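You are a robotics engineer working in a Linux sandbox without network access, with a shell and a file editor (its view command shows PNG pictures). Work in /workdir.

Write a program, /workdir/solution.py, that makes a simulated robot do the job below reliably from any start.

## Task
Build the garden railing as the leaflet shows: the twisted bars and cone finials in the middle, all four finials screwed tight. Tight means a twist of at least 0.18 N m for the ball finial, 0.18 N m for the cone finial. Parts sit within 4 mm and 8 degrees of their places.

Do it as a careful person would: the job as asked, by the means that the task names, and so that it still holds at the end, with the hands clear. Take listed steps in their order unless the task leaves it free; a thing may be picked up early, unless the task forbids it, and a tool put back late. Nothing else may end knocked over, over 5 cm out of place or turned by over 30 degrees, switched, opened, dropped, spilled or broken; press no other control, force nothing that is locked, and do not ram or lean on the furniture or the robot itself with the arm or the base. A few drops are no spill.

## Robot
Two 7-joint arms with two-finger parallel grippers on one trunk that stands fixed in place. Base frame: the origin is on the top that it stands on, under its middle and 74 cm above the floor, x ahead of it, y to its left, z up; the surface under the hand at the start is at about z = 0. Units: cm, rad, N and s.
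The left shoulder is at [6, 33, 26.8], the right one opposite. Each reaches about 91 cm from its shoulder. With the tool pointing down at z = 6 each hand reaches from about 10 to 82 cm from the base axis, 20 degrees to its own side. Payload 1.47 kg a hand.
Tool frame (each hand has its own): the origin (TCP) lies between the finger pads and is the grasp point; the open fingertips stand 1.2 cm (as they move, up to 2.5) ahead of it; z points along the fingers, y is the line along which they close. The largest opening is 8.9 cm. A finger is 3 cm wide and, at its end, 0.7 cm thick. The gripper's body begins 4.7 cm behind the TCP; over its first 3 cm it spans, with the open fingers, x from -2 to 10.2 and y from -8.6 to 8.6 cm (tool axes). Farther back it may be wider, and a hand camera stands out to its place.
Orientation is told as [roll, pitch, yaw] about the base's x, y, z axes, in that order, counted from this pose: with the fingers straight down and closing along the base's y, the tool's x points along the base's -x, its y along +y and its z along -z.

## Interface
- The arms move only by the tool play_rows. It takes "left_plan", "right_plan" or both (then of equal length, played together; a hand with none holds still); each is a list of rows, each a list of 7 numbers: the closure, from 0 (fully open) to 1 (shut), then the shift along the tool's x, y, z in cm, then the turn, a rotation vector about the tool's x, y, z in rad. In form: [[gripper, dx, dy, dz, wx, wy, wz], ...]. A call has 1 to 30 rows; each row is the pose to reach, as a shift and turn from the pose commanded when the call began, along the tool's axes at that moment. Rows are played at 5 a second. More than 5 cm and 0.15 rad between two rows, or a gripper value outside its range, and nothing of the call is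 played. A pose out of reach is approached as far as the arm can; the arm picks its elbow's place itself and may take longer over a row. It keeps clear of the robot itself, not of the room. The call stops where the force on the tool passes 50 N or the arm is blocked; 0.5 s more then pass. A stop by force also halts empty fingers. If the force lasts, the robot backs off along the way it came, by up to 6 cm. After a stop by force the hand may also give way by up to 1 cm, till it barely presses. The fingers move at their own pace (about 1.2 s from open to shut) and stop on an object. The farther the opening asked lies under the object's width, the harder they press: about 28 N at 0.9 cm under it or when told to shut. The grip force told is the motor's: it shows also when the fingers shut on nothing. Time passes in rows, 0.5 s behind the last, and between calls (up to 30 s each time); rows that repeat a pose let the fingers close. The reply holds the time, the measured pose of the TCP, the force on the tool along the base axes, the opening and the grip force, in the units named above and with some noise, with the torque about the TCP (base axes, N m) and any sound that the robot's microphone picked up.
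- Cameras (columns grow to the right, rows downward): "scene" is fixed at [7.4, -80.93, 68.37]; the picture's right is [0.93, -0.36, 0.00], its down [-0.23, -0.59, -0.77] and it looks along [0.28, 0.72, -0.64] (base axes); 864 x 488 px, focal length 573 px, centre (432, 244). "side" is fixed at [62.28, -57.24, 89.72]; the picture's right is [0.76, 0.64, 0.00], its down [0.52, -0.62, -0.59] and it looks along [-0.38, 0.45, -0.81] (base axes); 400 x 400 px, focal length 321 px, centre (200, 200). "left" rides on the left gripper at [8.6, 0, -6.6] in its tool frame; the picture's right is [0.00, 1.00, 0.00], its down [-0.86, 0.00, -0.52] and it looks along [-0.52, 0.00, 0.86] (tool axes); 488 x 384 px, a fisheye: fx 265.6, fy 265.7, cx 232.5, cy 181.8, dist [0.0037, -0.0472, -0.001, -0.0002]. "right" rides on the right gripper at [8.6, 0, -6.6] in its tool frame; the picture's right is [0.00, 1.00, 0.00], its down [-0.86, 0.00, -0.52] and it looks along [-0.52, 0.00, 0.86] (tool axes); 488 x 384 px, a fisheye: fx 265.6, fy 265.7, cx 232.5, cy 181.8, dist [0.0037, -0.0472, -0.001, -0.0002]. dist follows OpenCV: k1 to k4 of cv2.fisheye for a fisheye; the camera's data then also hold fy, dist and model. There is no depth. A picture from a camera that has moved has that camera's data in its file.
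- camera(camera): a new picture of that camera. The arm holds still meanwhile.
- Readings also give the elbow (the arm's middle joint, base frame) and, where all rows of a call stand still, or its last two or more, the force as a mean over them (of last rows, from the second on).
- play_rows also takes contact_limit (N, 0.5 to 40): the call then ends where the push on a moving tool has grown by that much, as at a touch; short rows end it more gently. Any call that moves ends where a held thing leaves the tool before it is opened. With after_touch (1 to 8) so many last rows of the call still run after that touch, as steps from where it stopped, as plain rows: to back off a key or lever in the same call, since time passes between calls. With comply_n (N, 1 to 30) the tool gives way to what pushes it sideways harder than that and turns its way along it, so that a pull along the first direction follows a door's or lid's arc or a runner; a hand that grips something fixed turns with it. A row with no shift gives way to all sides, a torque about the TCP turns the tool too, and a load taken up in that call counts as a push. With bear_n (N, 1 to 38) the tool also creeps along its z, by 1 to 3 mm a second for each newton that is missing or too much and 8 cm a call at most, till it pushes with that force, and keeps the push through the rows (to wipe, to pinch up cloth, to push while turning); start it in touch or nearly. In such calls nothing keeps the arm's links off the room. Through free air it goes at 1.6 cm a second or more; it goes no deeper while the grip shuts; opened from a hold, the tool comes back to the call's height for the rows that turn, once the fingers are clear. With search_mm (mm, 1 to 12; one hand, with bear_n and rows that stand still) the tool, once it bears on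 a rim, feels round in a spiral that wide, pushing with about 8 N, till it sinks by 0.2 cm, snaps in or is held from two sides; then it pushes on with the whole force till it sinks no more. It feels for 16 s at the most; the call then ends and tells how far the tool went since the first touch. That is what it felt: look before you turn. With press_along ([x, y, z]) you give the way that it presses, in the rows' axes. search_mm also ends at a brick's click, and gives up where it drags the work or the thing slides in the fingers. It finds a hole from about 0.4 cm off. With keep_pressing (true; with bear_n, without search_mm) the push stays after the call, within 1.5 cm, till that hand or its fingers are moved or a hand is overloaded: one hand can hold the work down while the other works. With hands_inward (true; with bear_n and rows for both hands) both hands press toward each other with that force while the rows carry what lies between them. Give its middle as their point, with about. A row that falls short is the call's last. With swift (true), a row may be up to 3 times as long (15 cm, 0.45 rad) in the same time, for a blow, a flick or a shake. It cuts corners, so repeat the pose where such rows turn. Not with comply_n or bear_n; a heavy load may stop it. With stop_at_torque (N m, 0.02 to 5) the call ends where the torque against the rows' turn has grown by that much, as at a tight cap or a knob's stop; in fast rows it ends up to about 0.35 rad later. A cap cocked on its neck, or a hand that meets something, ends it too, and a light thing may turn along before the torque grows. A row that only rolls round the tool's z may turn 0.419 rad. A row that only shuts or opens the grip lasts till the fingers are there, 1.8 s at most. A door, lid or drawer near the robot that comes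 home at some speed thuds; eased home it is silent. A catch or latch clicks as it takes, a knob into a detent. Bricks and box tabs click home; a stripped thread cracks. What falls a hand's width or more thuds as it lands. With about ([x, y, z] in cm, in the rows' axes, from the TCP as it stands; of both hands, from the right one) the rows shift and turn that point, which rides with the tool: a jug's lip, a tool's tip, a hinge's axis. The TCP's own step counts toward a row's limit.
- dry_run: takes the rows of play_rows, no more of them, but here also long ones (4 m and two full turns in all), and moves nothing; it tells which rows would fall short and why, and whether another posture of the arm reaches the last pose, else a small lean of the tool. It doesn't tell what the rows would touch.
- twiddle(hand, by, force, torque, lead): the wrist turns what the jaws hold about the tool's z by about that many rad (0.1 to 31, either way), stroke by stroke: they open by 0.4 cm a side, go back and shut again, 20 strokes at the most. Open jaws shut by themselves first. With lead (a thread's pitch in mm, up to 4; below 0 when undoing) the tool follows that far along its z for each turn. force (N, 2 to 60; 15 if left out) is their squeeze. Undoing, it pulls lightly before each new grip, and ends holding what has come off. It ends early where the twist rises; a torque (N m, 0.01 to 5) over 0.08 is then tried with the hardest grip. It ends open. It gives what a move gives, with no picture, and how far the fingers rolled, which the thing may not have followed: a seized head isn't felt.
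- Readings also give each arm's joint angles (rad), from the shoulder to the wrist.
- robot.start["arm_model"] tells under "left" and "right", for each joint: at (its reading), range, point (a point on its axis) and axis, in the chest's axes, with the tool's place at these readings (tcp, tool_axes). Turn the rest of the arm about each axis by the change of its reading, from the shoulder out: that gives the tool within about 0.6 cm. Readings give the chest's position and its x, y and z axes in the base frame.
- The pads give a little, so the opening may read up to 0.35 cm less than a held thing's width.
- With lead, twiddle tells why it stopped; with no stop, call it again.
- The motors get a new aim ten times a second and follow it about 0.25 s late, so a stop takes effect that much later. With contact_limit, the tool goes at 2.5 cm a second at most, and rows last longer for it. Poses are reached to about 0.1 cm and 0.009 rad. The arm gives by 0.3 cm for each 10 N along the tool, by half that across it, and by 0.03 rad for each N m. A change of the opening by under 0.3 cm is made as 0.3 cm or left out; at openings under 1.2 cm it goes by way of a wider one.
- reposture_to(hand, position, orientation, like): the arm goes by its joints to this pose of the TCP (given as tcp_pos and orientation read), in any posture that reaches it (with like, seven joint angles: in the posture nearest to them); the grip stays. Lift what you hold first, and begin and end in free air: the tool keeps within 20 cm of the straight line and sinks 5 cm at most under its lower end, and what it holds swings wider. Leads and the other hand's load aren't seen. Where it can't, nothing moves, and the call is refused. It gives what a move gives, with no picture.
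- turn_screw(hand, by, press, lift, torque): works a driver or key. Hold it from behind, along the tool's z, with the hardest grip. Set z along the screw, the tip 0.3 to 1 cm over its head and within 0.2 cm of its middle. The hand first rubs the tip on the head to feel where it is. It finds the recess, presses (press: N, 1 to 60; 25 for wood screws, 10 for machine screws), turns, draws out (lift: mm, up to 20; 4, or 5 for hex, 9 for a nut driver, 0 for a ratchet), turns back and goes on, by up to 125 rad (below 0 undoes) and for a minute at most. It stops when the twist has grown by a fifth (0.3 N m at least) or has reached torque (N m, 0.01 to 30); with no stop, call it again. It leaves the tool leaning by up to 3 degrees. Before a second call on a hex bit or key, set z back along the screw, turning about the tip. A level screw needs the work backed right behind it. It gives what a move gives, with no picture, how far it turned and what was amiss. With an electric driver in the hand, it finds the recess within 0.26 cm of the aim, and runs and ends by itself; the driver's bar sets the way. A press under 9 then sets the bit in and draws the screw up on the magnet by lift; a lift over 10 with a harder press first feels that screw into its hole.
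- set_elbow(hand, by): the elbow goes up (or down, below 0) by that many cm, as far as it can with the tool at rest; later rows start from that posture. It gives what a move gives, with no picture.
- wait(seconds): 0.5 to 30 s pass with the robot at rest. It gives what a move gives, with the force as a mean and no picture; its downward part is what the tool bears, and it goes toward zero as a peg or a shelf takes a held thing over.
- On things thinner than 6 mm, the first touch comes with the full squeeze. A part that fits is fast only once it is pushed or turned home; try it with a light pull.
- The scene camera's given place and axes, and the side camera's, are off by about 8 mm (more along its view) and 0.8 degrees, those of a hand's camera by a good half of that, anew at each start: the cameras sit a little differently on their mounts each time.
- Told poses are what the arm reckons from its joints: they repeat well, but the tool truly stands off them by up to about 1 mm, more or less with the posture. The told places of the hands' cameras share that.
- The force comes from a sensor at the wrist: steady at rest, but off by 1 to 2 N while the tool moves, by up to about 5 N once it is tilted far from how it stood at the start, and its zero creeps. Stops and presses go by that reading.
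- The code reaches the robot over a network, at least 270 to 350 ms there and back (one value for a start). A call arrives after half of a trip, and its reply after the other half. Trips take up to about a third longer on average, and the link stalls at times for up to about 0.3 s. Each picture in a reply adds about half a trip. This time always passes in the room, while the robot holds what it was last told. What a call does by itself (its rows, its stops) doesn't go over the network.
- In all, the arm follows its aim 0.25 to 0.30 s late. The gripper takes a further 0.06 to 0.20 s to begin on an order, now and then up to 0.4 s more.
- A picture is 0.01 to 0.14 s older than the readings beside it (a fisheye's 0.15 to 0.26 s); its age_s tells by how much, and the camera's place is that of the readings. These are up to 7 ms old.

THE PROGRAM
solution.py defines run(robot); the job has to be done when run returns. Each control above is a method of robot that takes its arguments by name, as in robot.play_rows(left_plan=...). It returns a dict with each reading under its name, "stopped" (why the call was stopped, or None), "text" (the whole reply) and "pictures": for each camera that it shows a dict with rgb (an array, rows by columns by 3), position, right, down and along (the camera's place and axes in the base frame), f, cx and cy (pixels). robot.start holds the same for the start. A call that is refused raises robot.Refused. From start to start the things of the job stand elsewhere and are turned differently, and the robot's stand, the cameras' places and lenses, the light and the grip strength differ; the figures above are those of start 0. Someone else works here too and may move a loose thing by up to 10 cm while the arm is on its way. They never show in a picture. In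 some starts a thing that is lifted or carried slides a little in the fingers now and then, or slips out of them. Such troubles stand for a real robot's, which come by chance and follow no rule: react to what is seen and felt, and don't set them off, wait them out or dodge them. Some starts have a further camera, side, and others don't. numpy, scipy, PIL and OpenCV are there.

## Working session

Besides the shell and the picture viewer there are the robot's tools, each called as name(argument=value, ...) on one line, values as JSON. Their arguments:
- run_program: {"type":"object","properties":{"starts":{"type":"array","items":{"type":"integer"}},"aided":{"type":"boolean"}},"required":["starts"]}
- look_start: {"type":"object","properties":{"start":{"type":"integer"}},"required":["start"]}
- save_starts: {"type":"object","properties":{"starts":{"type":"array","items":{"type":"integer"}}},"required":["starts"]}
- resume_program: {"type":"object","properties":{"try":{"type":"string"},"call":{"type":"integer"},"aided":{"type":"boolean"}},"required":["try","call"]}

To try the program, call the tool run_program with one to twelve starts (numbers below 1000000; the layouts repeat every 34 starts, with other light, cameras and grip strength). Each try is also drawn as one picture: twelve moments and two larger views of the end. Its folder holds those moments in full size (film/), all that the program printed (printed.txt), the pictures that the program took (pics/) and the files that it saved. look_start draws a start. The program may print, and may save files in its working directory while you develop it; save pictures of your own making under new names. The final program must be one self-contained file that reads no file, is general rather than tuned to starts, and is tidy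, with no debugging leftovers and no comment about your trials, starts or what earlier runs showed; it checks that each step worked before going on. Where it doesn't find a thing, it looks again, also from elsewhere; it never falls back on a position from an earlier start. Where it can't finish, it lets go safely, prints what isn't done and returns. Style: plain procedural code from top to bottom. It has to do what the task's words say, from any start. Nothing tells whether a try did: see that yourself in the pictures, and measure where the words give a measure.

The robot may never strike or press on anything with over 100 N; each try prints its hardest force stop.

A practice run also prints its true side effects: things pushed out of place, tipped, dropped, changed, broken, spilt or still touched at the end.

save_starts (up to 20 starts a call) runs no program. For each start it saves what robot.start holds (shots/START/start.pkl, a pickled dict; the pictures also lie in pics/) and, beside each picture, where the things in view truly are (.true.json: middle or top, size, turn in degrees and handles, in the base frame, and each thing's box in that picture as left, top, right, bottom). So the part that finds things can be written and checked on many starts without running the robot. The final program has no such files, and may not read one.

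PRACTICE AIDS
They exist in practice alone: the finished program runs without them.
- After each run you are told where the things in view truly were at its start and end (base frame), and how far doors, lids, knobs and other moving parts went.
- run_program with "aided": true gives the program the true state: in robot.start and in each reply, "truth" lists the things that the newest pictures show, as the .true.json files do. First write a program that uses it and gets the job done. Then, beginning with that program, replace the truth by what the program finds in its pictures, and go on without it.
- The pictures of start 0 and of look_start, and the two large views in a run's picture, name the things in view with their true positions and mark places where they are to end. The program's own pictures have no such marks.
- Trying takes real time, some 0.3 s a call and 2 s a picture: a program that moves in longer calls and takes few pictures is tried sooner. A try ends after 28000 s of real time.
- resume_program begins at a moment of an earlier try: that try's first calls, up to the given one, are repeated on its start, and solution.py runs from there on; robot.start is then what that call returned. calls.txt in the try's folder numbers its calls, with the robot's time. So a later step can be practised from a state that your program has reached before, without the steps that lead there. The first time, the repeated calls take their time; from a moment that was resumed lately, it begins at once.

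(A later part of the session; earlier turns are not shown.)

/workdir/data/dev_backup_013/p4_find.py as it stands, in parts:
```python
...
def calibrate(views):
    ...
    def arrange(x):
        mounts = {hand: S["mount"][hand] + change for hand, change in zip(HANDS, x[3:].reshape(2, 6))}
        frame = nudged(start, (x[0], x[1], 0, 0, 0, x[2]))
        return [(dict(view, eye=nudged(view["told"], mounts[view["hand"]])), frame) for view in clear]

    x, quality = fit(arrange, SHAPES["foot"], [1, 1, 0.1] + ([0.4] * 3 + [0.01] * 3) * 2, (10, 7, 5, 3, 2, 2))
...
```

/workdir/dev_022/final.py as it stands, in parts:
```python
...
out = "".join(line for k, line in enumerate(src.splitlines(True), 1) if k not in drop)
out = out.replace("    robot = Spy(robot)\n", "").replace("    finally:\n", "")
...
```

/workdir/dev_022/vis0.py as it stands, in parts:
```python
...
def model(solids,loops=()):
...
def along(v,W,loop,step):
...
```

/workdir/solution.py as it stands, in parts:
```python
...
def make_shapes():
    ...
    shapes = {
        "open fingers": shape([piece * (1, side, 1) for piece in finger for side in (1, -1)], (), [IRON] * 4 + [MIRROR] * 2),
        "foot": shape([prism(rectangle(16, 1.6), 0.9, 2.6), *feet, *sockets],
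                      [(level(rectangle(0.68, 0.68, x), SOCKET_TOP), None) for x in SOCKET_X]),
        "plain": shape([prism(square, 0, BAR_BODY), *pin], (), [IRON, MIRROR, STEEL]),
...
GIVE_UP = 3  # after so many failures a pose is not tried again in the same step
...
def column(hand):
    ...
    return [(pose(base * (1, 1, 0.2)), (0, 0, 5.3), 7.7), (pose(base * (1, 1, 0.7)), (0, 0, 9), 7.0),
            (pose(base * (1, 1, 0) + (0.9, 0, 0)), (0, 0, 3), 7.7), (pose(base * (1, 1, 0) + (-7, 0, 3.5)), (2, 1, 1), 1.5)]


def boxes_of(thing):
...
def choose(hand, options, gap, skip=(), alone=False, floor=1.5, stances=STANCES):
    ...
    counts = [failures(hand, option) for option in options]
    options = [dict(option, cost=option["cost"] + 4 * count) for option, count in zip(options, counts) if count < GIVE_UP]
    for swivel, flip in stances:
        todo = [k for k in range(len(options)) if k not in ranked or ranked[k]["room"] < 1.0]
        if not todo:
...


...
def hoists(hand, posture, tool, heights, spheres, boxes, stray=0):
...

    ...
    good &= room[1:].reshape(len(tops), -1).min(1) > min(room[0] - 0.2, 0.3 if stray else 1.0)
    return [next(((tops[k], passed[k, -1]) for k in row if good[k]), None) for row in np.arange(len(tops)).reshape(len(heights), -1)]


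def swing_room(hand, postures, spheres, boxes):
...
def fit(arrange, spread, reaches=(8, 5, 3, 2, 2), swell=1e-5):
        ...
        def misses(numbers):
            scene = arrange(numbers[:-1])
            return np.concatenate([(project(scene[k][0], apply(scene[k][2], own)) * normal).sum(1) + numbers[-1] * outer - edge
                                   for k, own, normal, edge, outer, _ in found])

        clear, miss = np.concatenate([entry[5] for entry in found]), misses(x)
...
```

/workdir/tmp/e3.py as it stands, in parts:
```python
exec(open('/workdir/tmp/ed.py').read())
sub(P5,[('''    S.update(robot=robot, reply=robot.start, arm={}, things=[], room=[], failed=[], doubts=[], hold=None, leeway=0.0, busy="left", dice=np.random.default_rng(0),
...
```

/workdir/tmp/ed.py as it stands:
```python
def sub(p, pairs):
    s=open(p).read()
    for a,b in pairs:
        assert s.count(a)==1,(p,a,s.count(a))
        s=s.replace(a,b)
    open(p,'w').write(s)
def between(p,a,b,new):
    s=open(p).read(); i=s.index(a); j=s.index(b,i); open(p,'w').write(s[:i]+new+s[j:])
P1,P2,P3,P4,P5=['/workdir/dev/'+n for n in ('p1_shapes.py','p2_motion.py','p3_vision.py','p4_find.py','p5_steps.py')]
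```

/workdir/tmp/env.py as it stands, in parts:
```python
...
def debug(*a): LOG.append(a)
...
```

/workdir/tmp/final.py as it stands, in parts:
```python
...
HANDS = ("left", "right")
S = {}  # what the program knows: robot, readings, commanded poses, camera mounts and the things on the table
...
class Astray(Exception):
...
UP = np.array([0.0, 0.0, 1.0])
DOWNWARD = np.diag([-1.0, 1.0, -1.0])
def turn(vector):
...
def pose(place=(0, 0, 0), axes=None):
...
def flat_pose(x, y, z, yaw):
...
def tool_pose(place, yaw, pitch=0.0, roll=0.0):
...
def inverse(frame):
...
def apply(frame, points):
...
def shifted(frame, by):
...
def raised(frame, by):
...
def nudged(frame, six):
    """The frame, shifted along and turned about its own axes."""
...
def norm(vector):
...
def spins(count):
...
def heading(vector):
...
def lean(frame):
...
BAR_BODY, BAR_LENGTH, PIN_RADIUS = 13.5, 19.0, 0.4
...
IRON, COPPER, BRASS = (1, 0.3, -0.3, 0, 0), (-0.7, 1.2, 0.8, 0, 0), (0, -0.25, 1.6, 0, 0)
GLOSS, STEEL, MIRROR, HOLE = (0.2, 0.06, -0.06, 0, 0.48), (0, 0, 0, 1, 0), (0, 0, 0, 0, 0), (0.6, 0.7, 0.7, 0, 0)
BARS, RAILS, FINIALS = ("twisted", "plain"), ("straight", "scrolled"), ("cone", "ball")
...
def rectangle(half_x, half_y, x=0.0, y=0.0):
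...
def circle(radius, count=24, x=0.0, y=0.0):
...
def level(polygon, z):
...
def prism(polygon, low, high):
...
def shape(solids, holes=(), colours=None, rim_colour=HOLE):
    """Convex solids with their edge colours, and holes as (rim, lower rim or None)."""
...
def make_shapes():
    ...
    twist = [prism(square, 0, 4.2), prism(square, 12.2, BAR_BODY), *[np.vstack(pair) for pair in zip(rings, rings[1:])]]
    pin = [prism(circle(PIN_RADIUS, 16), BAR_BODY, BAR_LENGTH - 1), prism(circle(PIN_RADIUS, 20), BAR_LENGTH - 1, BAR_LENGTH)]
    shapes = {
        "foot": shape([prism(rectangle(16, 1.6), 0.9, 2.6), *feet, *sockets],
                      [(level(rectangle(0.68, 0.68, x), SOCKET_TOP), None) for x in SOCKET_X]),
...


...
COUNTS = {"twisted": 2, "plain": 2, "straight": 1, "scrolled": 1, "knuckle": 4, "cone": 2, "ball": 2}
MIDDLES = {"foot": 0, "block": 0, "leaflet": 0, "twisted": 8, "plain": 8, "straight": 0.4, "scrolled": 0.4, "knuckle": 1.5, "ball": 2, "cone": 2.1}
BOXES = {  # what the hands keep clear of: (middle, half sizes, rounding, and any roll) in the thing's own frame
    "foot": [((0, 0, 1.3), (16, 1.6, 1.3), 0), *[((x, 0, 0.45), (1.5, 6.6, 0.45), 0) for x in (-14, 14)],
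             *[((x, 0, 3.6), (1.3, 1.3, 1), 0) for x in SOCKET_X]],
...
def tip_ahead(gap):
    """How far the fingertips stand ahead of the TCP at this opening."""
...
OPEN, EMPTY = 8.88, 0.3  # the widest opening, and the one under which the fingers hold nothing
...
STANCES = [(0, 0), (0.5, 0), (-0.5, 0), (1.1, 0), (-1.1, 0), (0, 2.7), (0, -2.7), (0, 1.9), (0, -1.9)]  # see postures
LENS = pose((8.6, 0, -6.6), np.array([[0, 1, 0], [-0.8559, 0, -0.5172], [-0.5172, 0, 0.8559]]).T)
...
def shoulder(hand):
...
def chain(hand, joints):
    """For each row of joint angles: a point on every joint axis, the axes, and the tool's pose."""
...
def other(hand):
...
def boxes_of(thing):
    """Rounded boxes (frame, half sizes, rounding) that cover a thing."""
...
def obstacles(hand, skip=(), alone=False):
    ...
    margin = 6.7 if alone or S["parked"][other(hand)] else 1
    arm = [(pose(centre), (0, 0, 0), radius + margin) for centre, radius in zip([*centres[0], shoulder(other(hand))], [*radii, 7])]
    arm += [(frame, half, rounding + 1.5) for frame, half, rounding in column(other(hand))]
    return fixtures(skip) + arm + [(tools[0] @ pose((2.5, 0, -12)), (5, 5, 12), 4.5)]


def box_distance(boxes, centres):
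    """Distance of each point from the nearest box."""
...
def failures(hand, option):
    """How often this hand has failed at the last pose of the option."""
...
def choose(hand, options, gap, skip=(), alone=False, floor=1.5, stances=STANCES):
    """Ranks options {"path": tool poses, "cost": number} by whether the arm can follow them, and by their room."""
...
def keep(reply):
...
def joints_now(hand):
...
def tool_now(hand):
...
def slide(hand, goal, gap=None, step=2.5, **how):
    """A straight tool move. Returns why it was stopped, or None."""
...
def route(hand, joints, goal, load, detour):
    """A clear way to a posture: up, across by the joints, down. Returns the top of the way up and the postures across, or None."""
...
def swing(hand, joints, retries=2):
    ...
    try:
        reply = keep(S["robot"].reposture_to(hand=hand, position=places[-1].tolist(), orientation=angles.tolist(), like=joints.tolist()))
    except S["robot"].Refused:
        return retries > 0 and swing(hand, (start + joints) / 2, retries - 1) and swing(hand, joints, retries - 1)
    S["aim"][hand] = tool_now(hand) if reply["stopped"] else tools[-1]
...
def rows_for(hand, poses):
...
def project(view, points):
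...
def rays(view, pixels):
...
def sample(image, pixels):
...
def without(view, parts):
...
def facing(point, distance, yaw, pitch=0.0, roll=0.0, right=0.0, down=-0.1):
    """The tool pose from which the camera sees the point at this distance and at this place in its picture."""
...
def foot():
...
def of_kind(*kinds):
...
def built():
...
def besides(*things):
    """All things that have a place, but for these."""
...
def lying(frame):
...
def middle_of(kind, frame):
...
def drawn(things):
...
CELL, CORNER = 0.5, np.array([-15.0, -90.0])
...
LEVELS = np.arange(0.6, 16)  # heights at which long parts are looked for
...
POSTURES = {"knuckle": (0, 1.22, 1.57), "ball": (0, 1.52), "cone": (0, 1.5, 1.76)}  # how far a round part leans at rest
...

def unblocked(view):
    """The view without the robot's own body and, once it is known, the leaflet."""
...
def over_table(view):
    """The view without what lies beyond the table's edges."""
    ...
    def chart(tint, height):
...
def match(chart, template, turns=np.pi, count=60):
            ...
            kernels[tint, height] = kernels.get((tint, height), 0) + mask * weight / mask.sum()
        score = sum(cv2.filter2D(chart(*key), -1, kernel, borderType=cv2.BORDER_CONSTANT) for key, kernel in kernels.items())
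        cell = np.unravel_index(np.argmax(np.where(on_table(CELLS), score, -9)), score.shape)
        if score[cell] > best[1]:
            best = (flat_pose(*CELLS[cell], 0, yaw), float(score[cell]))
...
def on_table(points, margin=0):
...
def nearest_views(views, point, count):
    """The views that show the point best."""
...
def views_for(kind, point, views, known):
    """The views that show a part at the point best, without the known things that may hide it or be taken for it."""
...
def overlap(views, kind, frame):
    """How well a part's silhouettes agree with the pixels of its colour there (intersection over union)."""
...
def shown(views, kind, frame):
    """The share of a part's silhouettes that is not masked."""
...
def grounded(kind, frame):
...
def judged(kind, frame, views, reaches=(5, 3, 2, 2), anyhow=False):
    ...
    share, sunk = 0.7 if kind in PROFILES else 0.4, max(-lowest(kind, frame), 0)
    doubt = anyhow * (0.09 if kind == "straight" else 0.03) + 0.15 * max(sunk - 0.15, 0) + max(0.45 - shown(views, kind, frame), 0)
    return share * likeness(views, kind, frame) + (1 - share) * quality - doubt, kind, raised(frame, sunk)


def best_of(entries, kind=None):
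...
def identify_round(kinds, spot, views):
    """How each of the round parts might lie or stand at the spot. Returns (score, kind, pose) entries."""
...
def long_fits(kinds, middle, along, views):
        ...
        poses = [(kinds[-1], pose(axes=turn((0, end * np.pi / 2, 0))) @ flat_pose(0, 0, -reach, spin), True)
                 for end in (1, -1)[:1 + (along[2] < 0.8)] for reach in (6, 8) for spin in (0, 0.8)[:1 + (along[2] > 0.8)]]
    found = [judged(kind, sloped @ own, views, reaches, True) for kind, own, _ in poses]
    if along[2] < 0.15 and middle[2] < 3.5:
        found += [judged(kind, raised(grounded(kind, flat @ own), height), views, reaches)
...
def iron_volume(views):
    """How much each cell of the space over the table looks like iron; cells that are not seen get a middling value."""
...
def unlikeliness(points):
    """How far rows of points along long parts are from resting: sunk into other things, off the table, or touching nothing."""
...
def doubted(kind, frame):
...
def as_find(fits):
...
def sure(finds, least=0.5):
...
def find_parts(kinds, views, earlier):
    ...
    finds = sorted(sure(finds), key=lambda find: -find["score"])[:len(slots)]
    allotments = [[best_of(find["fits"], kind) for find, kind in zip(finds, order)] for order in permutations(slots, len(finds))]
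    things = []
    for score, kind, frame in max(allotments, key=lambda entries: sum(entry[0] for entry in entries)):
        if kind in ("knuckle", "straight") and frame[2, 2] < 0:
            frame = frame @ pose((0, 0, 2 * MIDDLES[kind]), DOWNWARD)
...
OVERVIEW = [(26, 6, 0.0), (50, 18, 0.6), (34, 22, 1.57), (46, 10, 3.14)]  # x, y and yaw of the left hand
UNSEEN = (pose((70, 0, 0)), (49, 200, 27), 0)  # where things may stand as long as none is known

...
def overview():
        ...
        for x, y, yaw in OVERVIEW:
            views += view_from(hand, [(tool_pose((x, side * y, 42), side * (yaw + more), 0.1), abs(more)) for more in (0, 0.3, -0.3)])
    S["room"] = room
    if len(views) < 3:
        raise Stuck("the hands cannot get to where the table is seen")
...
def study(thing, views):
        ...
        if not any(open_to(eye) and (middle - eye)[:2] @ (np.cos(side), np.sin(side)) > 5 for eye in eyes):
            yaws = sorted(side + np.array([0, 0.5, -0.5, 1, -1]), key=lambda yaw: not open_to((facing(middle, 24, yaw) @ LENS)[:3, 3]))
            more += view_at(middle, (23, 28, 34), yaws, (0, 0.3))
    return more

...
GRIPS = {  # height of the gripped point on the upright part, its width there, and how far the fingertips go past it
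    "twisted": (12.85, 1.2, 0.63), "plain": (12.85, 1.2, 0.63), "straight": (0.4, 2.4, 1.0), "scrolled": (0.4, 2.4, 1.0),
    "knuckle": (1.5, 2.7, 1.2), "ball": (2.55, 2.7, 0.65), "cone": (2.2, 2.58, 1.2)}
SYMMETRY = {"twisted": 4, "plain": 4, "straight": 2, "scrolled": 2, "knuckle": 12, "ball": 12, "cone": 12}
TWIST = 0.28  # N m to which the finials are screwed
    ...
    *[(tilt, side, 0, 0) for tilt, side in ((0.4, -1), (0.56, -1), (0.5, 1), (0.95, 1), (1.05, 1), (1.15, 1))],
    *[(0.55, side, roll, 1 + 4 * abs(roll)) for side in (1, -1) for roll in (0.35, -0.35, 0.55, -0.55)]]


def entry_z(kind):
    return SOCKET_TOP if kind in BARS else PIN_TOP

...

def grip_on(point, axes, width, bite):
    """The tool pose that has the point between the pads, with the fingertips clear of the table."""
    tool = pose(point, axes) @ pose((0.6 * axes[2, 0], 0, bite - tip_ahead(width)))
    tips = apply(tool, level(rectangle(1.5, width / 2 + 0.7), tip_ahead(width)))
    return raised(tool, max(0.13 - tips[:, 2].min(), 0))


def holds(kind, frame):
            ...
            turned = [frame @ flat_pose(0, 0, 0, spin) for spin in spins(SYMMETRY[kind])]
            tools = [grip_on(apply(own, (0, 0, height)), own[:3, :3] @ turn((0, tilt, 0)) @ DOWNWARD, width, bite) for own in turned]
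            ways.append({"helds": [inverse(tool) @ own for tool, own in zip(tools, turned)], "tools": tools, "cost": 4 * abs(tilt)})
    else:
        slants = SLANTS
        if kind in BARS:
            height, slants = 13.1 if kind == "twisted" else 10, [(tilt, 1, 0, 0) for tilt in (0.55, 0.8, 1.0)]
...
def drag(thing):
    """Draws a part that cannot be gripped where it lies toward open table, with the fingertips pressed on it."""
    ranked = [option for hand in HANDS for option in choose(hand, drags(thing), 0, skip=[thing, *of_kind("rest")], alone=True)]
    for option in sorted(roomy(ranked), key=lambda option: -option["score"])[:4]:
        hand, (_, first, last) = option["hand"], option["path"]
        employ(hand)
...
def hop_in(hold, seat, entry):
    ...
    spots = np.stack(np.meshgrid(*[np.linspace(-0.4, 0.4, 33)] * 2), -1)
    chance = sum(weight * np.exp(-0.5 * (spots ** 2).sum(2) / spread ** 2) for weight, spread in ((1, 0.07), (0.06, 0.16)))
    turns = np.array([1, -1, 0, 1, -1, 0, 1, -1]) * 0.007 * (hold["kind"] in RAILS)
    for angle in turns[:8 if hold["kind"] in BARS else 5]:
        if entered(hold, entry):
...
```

```bash
cd /workdir && cat > tmp/e4.py <<'EOF'
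exec(open('/workdir/tmp/ed.py').read())
def lines(p, changes):
    L=open(p).read().split('\n')
    for key,new in sorted(changes.items(), key=lambda kv:-(kv[0][0] if isinstance(kv[0],tuple) else kv[0])):
        a,b=key if isinstance(key,tuple) else (key,key)
        L[a-1:b]=new.strip('\n').split('\n')
    open(p,'w').write('\n'.join(L))
lines(P1,{
176:'''
    pin = [prism(circle(PIN_RADIUS, 16), BAR_BODY, BAR_LENGTH - 1),
           prism(circle(PIN_RADIUS, 20), BAR_LENGTH - 1, BAR_LENGTH)]''',
181:'''
        "open fingers": shape([piece * (1, side, 1) for piece in finger for side in (1, -1)], (),
                              [IRON] * 4 + [MIRROR] * 2),''',
202:'''
MIDDLES = {"foot": 0, "block": 0, "leaflet": 0, "twisted": 8, "plain": 8, "straight": 0.4, "scrolled": 0.4,
           "knuckle": 1.5, "ball": 2, "cone": 2.1}''',
})
lines(P2,{
67:'''
    """Elbow-up postures for the goals, with the upper arm's roll at the swivel, or else the forearm's at the flip."""''',
70:'''
    wrist = goals[:, :3, 3] - 20 * goals[:, :3, 2] - shoulder(hand)
    now = chain(hand, joints)[2][:, :3, 3] - shoulder(hand)''',
(98,102):'''
    finger = [(0.35, 0.35, 0.36, (-1.2, -0.4, 0.4, 1.2)), (0.35, 1.1, 0.4, (-1.15, 0, 1.15)),
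              (0.7, 2.2, 0.8, (-0.85, 0.85)), (0.7, 3.5, 0.9, (-0.8, 0.8)), (1.4, 5.0, 1.4, (-0.6, 0.6)),
              (2.8, 6.6, 1.9, (0,))]
    spheres = [(x, side * (inner + out), tip - back, radius)
               for side in (1, -1) for out, back, radius, xs in finger for x in xs]''',
139:'''
            (pose(base * (1, 1, 0) + (0.9, 0, 0)), (0, 0, 3), 7.7),
            (pose(base * (1, 1, 0) + (-7, 0, 3.5)), (2, 1, 1), 1.5)]''',
163:'''
    arm = [(pose(centre), (0, 0, 0), radius + margin)
           for centre, radius in zip([*centres[0], shoulder(other(hand))], [*radii, 7])]''',
196:'''
    floor lowers the table for the fingers; leeway lets the arm come nearer to itself, which the robot watches anyway.''',
221:'''
    options = [dict(option, cost=option["cost"] + 4 * count)
               for option, count in zip(options, counts) if count < GIVE_UP]''',
314:'''
        reach = np.sqrt(max(60 ** 2 - max(height - 2, 0) ** 2, 400))
        pull = np.clip(far - reach - 6, 0, rise) if far > 30 else -min(30 - far, rise)''',
323:'''
    return [next(((tops[k], passed[k, -1]) for k in row if good[k]), None)
            for row in np.arange(len(tops)).reshape(len(heights), -1)]''',
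341:'''
    """A clear way to a posture: up, across by the joints, and down.

    Returns the top of the way up and the postures across, or None.
    """''',
373:'''
        reply = keep(S["robot"].reposture_to(hand=hand, position=places[-1].tolist(), orientation=angles.tolist(),
                                             like=joints.tolist()))''',
379:'''
    reached = chain(hand, joints_now(hand)[None])[0][0]
    return not reply["stopped"] and np.linalg.norm(reached - points[-1], axis=1).max() < 7''',
386:'''
        ways = (route(hand, option["joints"], goal, load, attempt > 0, stray) for stray in (0, 6, 12))
        way = next(filter(None, ways), None)''',
406:'''
    rows = rows_for(hand, poses)
    return not rows or "every row is in reach" in S["robot"].dry_run(**{f"{hand}_plan": rows})["text"]''',
})
lines(P3,{
135:'''
    flanks = marks[3][:, None] + marks[4][:, None] * np.array([[-2.0], [3.0]])
    seen = marks[5].any(1) & (sample(view["free"], flanks).min(1) > 0)''',
146:'''
    slope = (np.einsum("nkc,nc->nk", rise, colours[:, :3])
             + np.linalg.norm(rise, axis=2) * (colours[:, 3:4] + colours[:, 4:] * warmer))''',
158:'''
    spread says how far each number may be from zero, swell by how many pixels the outline may show wider or narrower.''',
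171:'''
                outer = first <= model["solids"][-1][-1]
                found.append((k, own, normal, (pixels * normal).sum(1) + offset, outer, weight))''',
(177,178):'''
            return np.concatenate([(project(scene[k][0], apply(scene[k][2], own)) * normal).sum(1)
                                   + numbers[-1] * outer - edge for k, own, normal, edge, outer, _ in found])''',
})
lines(P4,{
23:'''
    return [thing for thing in S["things"] if thing["pose"] is not None and all(thing is not each for each in things)]''',
(76,77):'''
                *[("paper", z, rectangle(0.5, 1.2, side * x, 0.7 * z - 9.5), weight)
                  for x, weight in ((20.2, 0.1), (22.2, -0.1)) for z in (4, 9, 20) for side in (-1, 1)]],''',
95:'''
        copper = np.clip((red - yellow / 4 - 0.07) / 0.12, 0, 1)
        brass = np.clip((yellow - 1.3 * red - 0.12) / 0.15, 0, 1)''',
(115,116):'''
    hidden = full_size(view, (coarse_rays(view) @ out.T > limits).any(-1))''',
(123,126):'''
    sight = coarse_rays(view)
    spots = view["eye"][:3, 3] + sight * view["eye"][2, 3] / np.maximum(-sight[..., 2:], 0.01)
    return dict(view, free=view["free"] & full_size(view, on_table(spots, 1)))''',
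152:'''
    fine = np.zeros(np.array(size) * 3, np.float32)
    cv2.fillPoly(fine, [np.int32(np.round((corners * 3 + 1) * 16))], 1, cv2.LINE_8, 4)''',
165:'''
        score = sum(cv2.filter2D(chart(*key), -1, kernel, borderType=cv2.BORDER_CONSTANT)
                    for key, kernel in kernels.items())''',
174:'''
    x, y = points[..., 0], points[..., 1]
    return (x > -10 + margin) & (x < far - margin) & (y > right + margin) & (y < left - margin)''',
181:'''
    scans = [(0, slice(90, 270), 120, 1), (1, slice(40, 160), 110, -1), (1, slice(40, 160), 250, 1)]
    for axis, band, start, step in scans:''',
225:'''
    free = sum((mask & view["free"]).sum() for mask, view in zip(masks, views))
    return free / (sum(mask.sum() for mask in masks) + 1)''',
281:'''
    """Fits a part anew. Returns (score, kind, pose); a part that does not rest flat on the table scores less."""''',
289:'''
    doubt = anyhow * (0.09 if kind == "straight" else 0.03) + 0.15 * max(sunk - 0.15, 0)
    doubt += max(0.45 - shown(views, kind, frame), 0)''',
330:'''
                 for end in (1, -1)[:1 + (along[2] < 0.8)] for reach in (6, 8)
                 for spin in (0, 0.8)[:1 + (along[2] > 0.8)]]''',
364:'''
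        values = chart(tint, height) * np.minimum(chart("seen", height) + 0.3, 1)
        values = cv2.GaussianBlur(values, (0, 0), 1.2) * allowed''',
384:'''
    cells = (points - (*CORNER, LEVELS[0])) / (CELL, CELL, 1)
    return map_coordinates(volume, cells.T, order=1, mode="nearest").mean(0)''',
388:'''
    """How far rows of points on long parts are from resting: sunk into things, off the table, or touching nothing."""''',
390:'''
    afloat = np.maximum(np.minimum(room.min(-1) - 1.2, low - 1.8), 0)
    return 0.5 * ((room < 0) | ~on_table(points, 2)).mean(-1) + 0.12 * afloat''',
396:'''
    cells = np.argwhere((volume > 0.45) & (volume - cv2.blur(volume, (11, 11)) > 0.2))
    seeds = (*CORNER, LEVELS[0]) + (CELL, CELL, 1) * cells''',
410:'''
        sunk = np.maximum(0.4 - points[..., 2].min(1), 0)
        scores = on - np.maximum(*beside) - sunk - 0.15 * abs(ways[:, 2]) - unlikeliness(points)''',
440:'''
            near = views_for(kinds[0], spot, views, besides() + sure(finds))
            finds.append(as_find(identify_round(kinds, spot, near)))''',
475:'''
    allotments = [[best_of(find["fits"], kind) for find, kind in zip(finds, order)]
                  for order in permutations(slots, len(finds))]''',
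515:'''
        shows = (quality > 0.45 + 0.08 * doubted(kind, frame)
                 and overlap(nearest_views(views, frame[:3, 3], 4), kind, frame) > 0.13)''',
531:'''
        frame = nudged(start, (x[0], x[1], 0, 0, 0, x[2]))
        frames = {hand: shifted(frame, side * x[3:6]) for hand, side in zip(HANDS, (1, -1))}''',
534:'''
        return [(dict(view, eye=nudged(view["told"], mounts[view["hand"]])), *rest) for view, *rest in scene]''',
589:'''
        options = [{"path": [tool], "cost": cost} for tool, cost in tools]
        ranked = choose(hand, options, OPEN, alone=True, stances=STANCES[:1])''',
604:'''
            views += view_from(hand, [(tool_pose((x, side * y, 42), side * (yaw + more), 0.1), abs(more))
                                      for more in (0, 0.3, -0.3)])''',
(617,620):'''
        for yaw, pitch, roll, right in ROUND_FOOT:
            views += view_from(hand, [(facing(middle, distance, bearing + side * (yaw + more), pitch, roll, right),
                                       abs(more) + distance / 10)
                                      for more in (0, 0.3, -0.3) for distance in (26, 30, 35, 41)])''',
650:'''
            yaws = sorted(side + np.array([0, 0.5, -0.5, 1, -1]),
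                          key=lambda yaw: not open_to((facing(middle, 24, yaw) @ LENS)[:3, 3]))''',
656:'''
    """Makes sure of these finds from close by, and then of the missing parts. Returns the views with the new ones."""''',
735:'''
    bare = [without(over_table(unblocked(view)), drawn(besides())) for view in high]
    S["clutter"] = np.maximum(iron_volume(bare) - 0.3, 0)''',
741:'''
    near = views_for(kind, middle_of(kind, frame), [unblocked(view) for view in views], besides(thing))
    share = overlap(near, kind, frame)''',
})
sub(P4,[('''def unblocked(view):''','''def coarse_rays(view):
    """The directions of sight through every fourth pixel."""
    return rays(view, np.stack(np.indices(view["free"].shape)[::-1], -1)[2::4, 2::4])


def full_size(view, mask):
    return cv2.resize(np.uint8(mask), view["free"].shape[::-1], interpolation=cv2.INTER_NEAREST)


def unblocked(view):'''),
('''UNSEEN = (pose(''','''ROUND_FOOT = [(0.9, 0.5, 0, 0.35), (0.9, -0.1, 0, -0.3), (2.3, 0.3, 0.35, 0), (3.7, 0.55, 0, -0.3), (3.7, 0, 0, 0.3),
              (5.2, 0.3, -0.35, 0)]  # the hand's yaw, pitch and roll, and how far to the right the foot is to show
UNSEEN = (pose(''')])
lines(P5,{
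(13,14):'''
    "twisted": (12.85, 1.2, 0.63), "plain": (12.85, 1.2, 0.63), "straight": (0.4, 2.4, 1.0),
    "scrolled": (0.4, 2.4, 1.0), "knuckle": (1.5, 2.7, 1.2), "ball": (2.55, 2.7, 0.65), "cone": (2.2, 2.58, 1.2)}''',
17:'''
TURNING_TIPS = {"cone": 21.0, "ball": 21.9}  # height of the fingertips while they spin a finial, clear of the scroll''',
40:'''
    """Ways to hold a part so that it can be seated or stood up: tool poses, and the part's pose in each of them."""''',
(48,49):'''
            tools = [grip_on(apply(own, (0, 0, height)), own[:3, :3] @ turn((0, tilt, 0)) @ DOWNWARD, width, bite)
                     for own in turned]
            helds = [inverse(tool) @ own for tool, own in zip(tools, turned)]
            ways.append({"helds": helds, "tools": tools, "cost": 4 * abs(tilt)})''',
59:'''
                held = own @ flat_pose(0, 0, 0, heading(own[1, :2]) - np.pi / 2)
                ways.append({"helds": [held], "tools": [tool], "cost": cost})''',
74:'''
        section = level(rectangle(1.2, 0.4), 0)[:, [2, 0, 1]] if kind in RAILS else level(rectangle(0.65, 0.65), 0)
        piece = section @ frame[:3, :3].T''',
(77,78):'''
    for start, (pitch, roll), bite, play_room in product(starts, ROUGH_LEANS, (1.0, 0.5), (2.6, 1.1)):
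        offset, aside, yaw, slope, cost = start''',
81:'''
        centring = (across.max() + across.min()) / 2
        point = middle_of(kind, frame) + offset * axis + aside * axes[:, 0] + centring * axes[:, 1]''',
86:'''
        cost += (2 * abs(pitch) + 4 * abs(roll) + 2 * (pitch > 0.6) + (bite < 1) + 1.5 * (play_room < 2)
                 - 2 * min(room - 1, 0))''',
98:'''
    """Tool poses that show the seat under this pose on either side of the held part, and a bar's end against wood."""''',
127:'''
    """Tool paths that set a held part down at one of the (pose, cost) places; a steep tool leaves it leaning."""''',
(130,131):'''
        tools = [frame @ flat_pose(0, 0, 0, spin) @ inverse(held) for spin in spins(1 + lying(frame))]
        tool = max(tools, key=lambda tool: -tool[2, 2])
        steepest = 1.12 if tool[2, 0] > 0.3 else 0.56 if tool[2, 0] < -0.3 else 0.8
        extra = max(lean(tool @ pose(axes=DOWNWARD)) - steepest, 0)''',
136:'''
            path = [raised(tool, 4), tool @ pose((0, 0, -4)), tool]
            options.append({"path": path, "cost": cost + 5 * extra, "frame": frame})''',
141:'''
    """Hands and holds that take the thing at one of the (pose, cost) places and deliver it; the best come first."""''',
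(155,157):'''
                safe = all((rough or best["room"] > 0.55) and not best["flip"] and not failures(hand, best)
                           for best in (takes[0], gives[0]))
                score = takes[0]["score"] + gives[0]["score"] - hold["cost"] - 0.5 * (hand != S["busy"])
                plans.append(dict(hold, hand=hand, takes=takes, sure=safe, score=score))''',
168:'''
    spots = np.array(list(product(np.arange(14, min(far, 80) - 8, 4), np.arange(right + 10, left - 9, 4), [1.5])))''',
187:'''
    samples = [(frame, 0) for frame, _ in places[::12 if symmetric else 1]]
    plans = plan_carry(thing, samples, deliveries) if places else []''',
189:'''
    good = [grip["frame"] for plan in plans for grip in plan["takes"]
            if plan["score"] - plan["takes"][0]["score"] + grip["score"] > least]''',
(195,196):'''
    """The pose of a part on the table, its middle over the origin: a rail rolled by the angle, another part tilted."""
    axes = turn((angle, 0, 0) if kind in RAILS else (0, angle, 0))
    return grounded(kind, pose(axes=axes) @ pose((0, 0, -MIDDLES[kind])))''',
215:'''
        rest = tipped(kind, min(POSTURES[kind], key=lambda tilt: abs(tilt - lean(frame))))
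        landing = tipped(kind, lean(frame))''',
229:'''
    boxes = [box for part in (S["foot"], *built()) for box in boxes_of(part)]
    return (box_distance(boxes, body[:, :3]) - body[:, 3]).min() < 0.5''',
266:'''
        tips = tool_pose(middle + offset * along + top * UP + 0.4 * way, heading(way) + yaw, pitch, roll)
        tool = tips @ pose((0, 0, -tip_ahead(0)))''',
275:'''
    """Fits the thing in a close picture. It has to show as thought, unless it was found there for the second time."""''',
(315,316):'''
    grip = off_table(thing["pose"] @ own, plan["width"])''',
395:'''
    ranked = [option for hand in HANDS
              for option in choose(hand, drags(thing), 0, skip=[thing, *of_kind("rest")], alone=True)]''',
401:'''
            if (slide(hand, first, step=0.5, contact_limit=3)
                    or slide(hand, raised(first, -1.5), step=0.15, contact_limit=3)):''',
475:'''
    """Shifts the held part till its foot is over the spot at this height. Returns whether it touched on the way."""''',
498:'''
            merit = quality - 0.01 * slid - min(0.3 * abs(swung), 0.09)
            fits.append((merit, x + (0, 0, -slid, 0, swung, 0), nudged(start, x) @ back))''',
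564:'''
    A ball finial comes down a little farther in, and only then moves over: the scroll leaves its foot no spare room.''',
584:'''
    """Touches the seat's rim with the part, a little off its middle, to learn how low the part is in the fingers."""''',
639:'''
    chance = sum(weight * np.exp(-0.5 * (spots ** 2).sum(2) / spread ** 2)
                 for weight, spread in ((1, 0.07), (0.06, 0.16)))''',
713:'''
        place = seat[:3, 3] + offset * inward(seat) + (tips + tip_ahead(width)) * UP
        tool = tool_pose(place, heading(foot()[:3, 0]) + yaw)''',
723:'''
                short = option["path"][1][2, 3] - tool_now(hand)[2, 3]
                slide(hand, raised(S["aim"][hand], short), step=0.1, contact_limit=5)''',
})
sub(P5,[('''def grip_on(point, axes, width, bite):
    """The tool pose that has the point between the pads, with the fingertips clear of the table."""
    tool = pose(point, axes) @ pose((0.6 * axes[2, 0], 0, bite - tip_ahead(width)))
    tips = apply(tool, level(rectangle(1.5, width / 2 + 0.7), tip_ahead(width)))
    return raised(tool, max(0.13 - tips[:, 2].min(), 0))
''','''def off_table(tool, width):
    """The tool pose, raised till the fingertips are clear of the table at this opening."""
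    tips = apply(tool, level(rectangle(1.5, width / 2 + 0.7), tip_ahead(width)))
    return raised(tool, max(0.13 - tips[:, 2].min(), 0))


def grip_on(point, axes, width, bite):
    """The tool pose that has the point between the pads."""
    return off_table(pose(point, axes) @ pose((0.6 * axes[2, 0], 0, bite - tip_ahead(width))), width)
'''),
('''for roll in (0.35, -0.35, 0.55, -0.55)]]
''','''for roll in (0.35, -0.35, 0.55, -0.55)]]
ROUGH_LEANS = [  # pitch and roll of the tool in grips that only serve to move a part
    (0, 0), (0.5, 0), (-0.5, 0), (0, 0.3), (0, -0.3), (0, 0.6), (0, -0.6), (0.9, 0),
    *product((0.5, -0.5), (0.35, -0.35))]
''')])
sub(P4,[('''    for score, kind, frame in max(allotments, key=lambda entries: sum(entry[0] for entry in entries)):
        debug("found", kind, round(score, 2),''','''    for _, kind, frame in max(allotments, key=lambda entries: sum(entry[0] for entry in entries)):
        debug("found", kind, round(_, 2),''')])
EOF
python3 tmp/e4.py; for f in p1_shapes p2_motion p3_vision p4_find p5_steps; do diff tmp/pre_wrap/$f.py dev/$f.py | grep -v '^[0-9-]' | cut -c1-170 ; done > tmp/wrap.diff; python3 dev/final.py solution.py && python3 tmp/lint.py -v && python3 tmp/lint2.py; awk 'length>120 {print NR": "$0}' solution.py; python3 - <<'EOF'
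import ast
def funcs(d):
    src=''.join(open(f'{d}/{n}.py').read() for n in 'p1_shapes p2_motion p3_vision p4_find p5_steps'.split()); t=ast.parse(src); out={}
    for n in t.body:
        if isinstance(n,ast.FunctionDef):
            if ast.get_docstring(n): n.body=n.body[1:]
            out[n.name]=ast.unparse(n)
        elif isinstance(n,ast.Assign): out[ast.unparse(n.targets[0])]=ast.unparse(n)
    return out
a,b=funcs('/workdir/tmp/pre_wrap'),funcs('/workdir/dev')
import difflib
with open('/workdir/tmp/sem.diff','w') as f:
  for k in b:
    if a.get(k)!=b[k]:
        print('##',k,file=f)
        for l in difflib.unified_diff(a.get(k,'').split('\n'),b[k].split('\n'),n=0,lineterm=''):
            if l[:2] not in('--','++','@@'): print(l[0],l[1:].strip()[:260],file=f)
EOF
wc tmp/sem.diff
```

```text
shadow shape solids
shadow hoists inward
shadow swing_room postures
shadow travel postures
shadow outline column
shadow outline lower
shadow over_table sight
shadow views_for sight
shadow bores_shown sight
unused [] longest 120 lines 2574
Counter({110: 128, 120: 9})
  219  2462 16029 tmp/sem.diff
```

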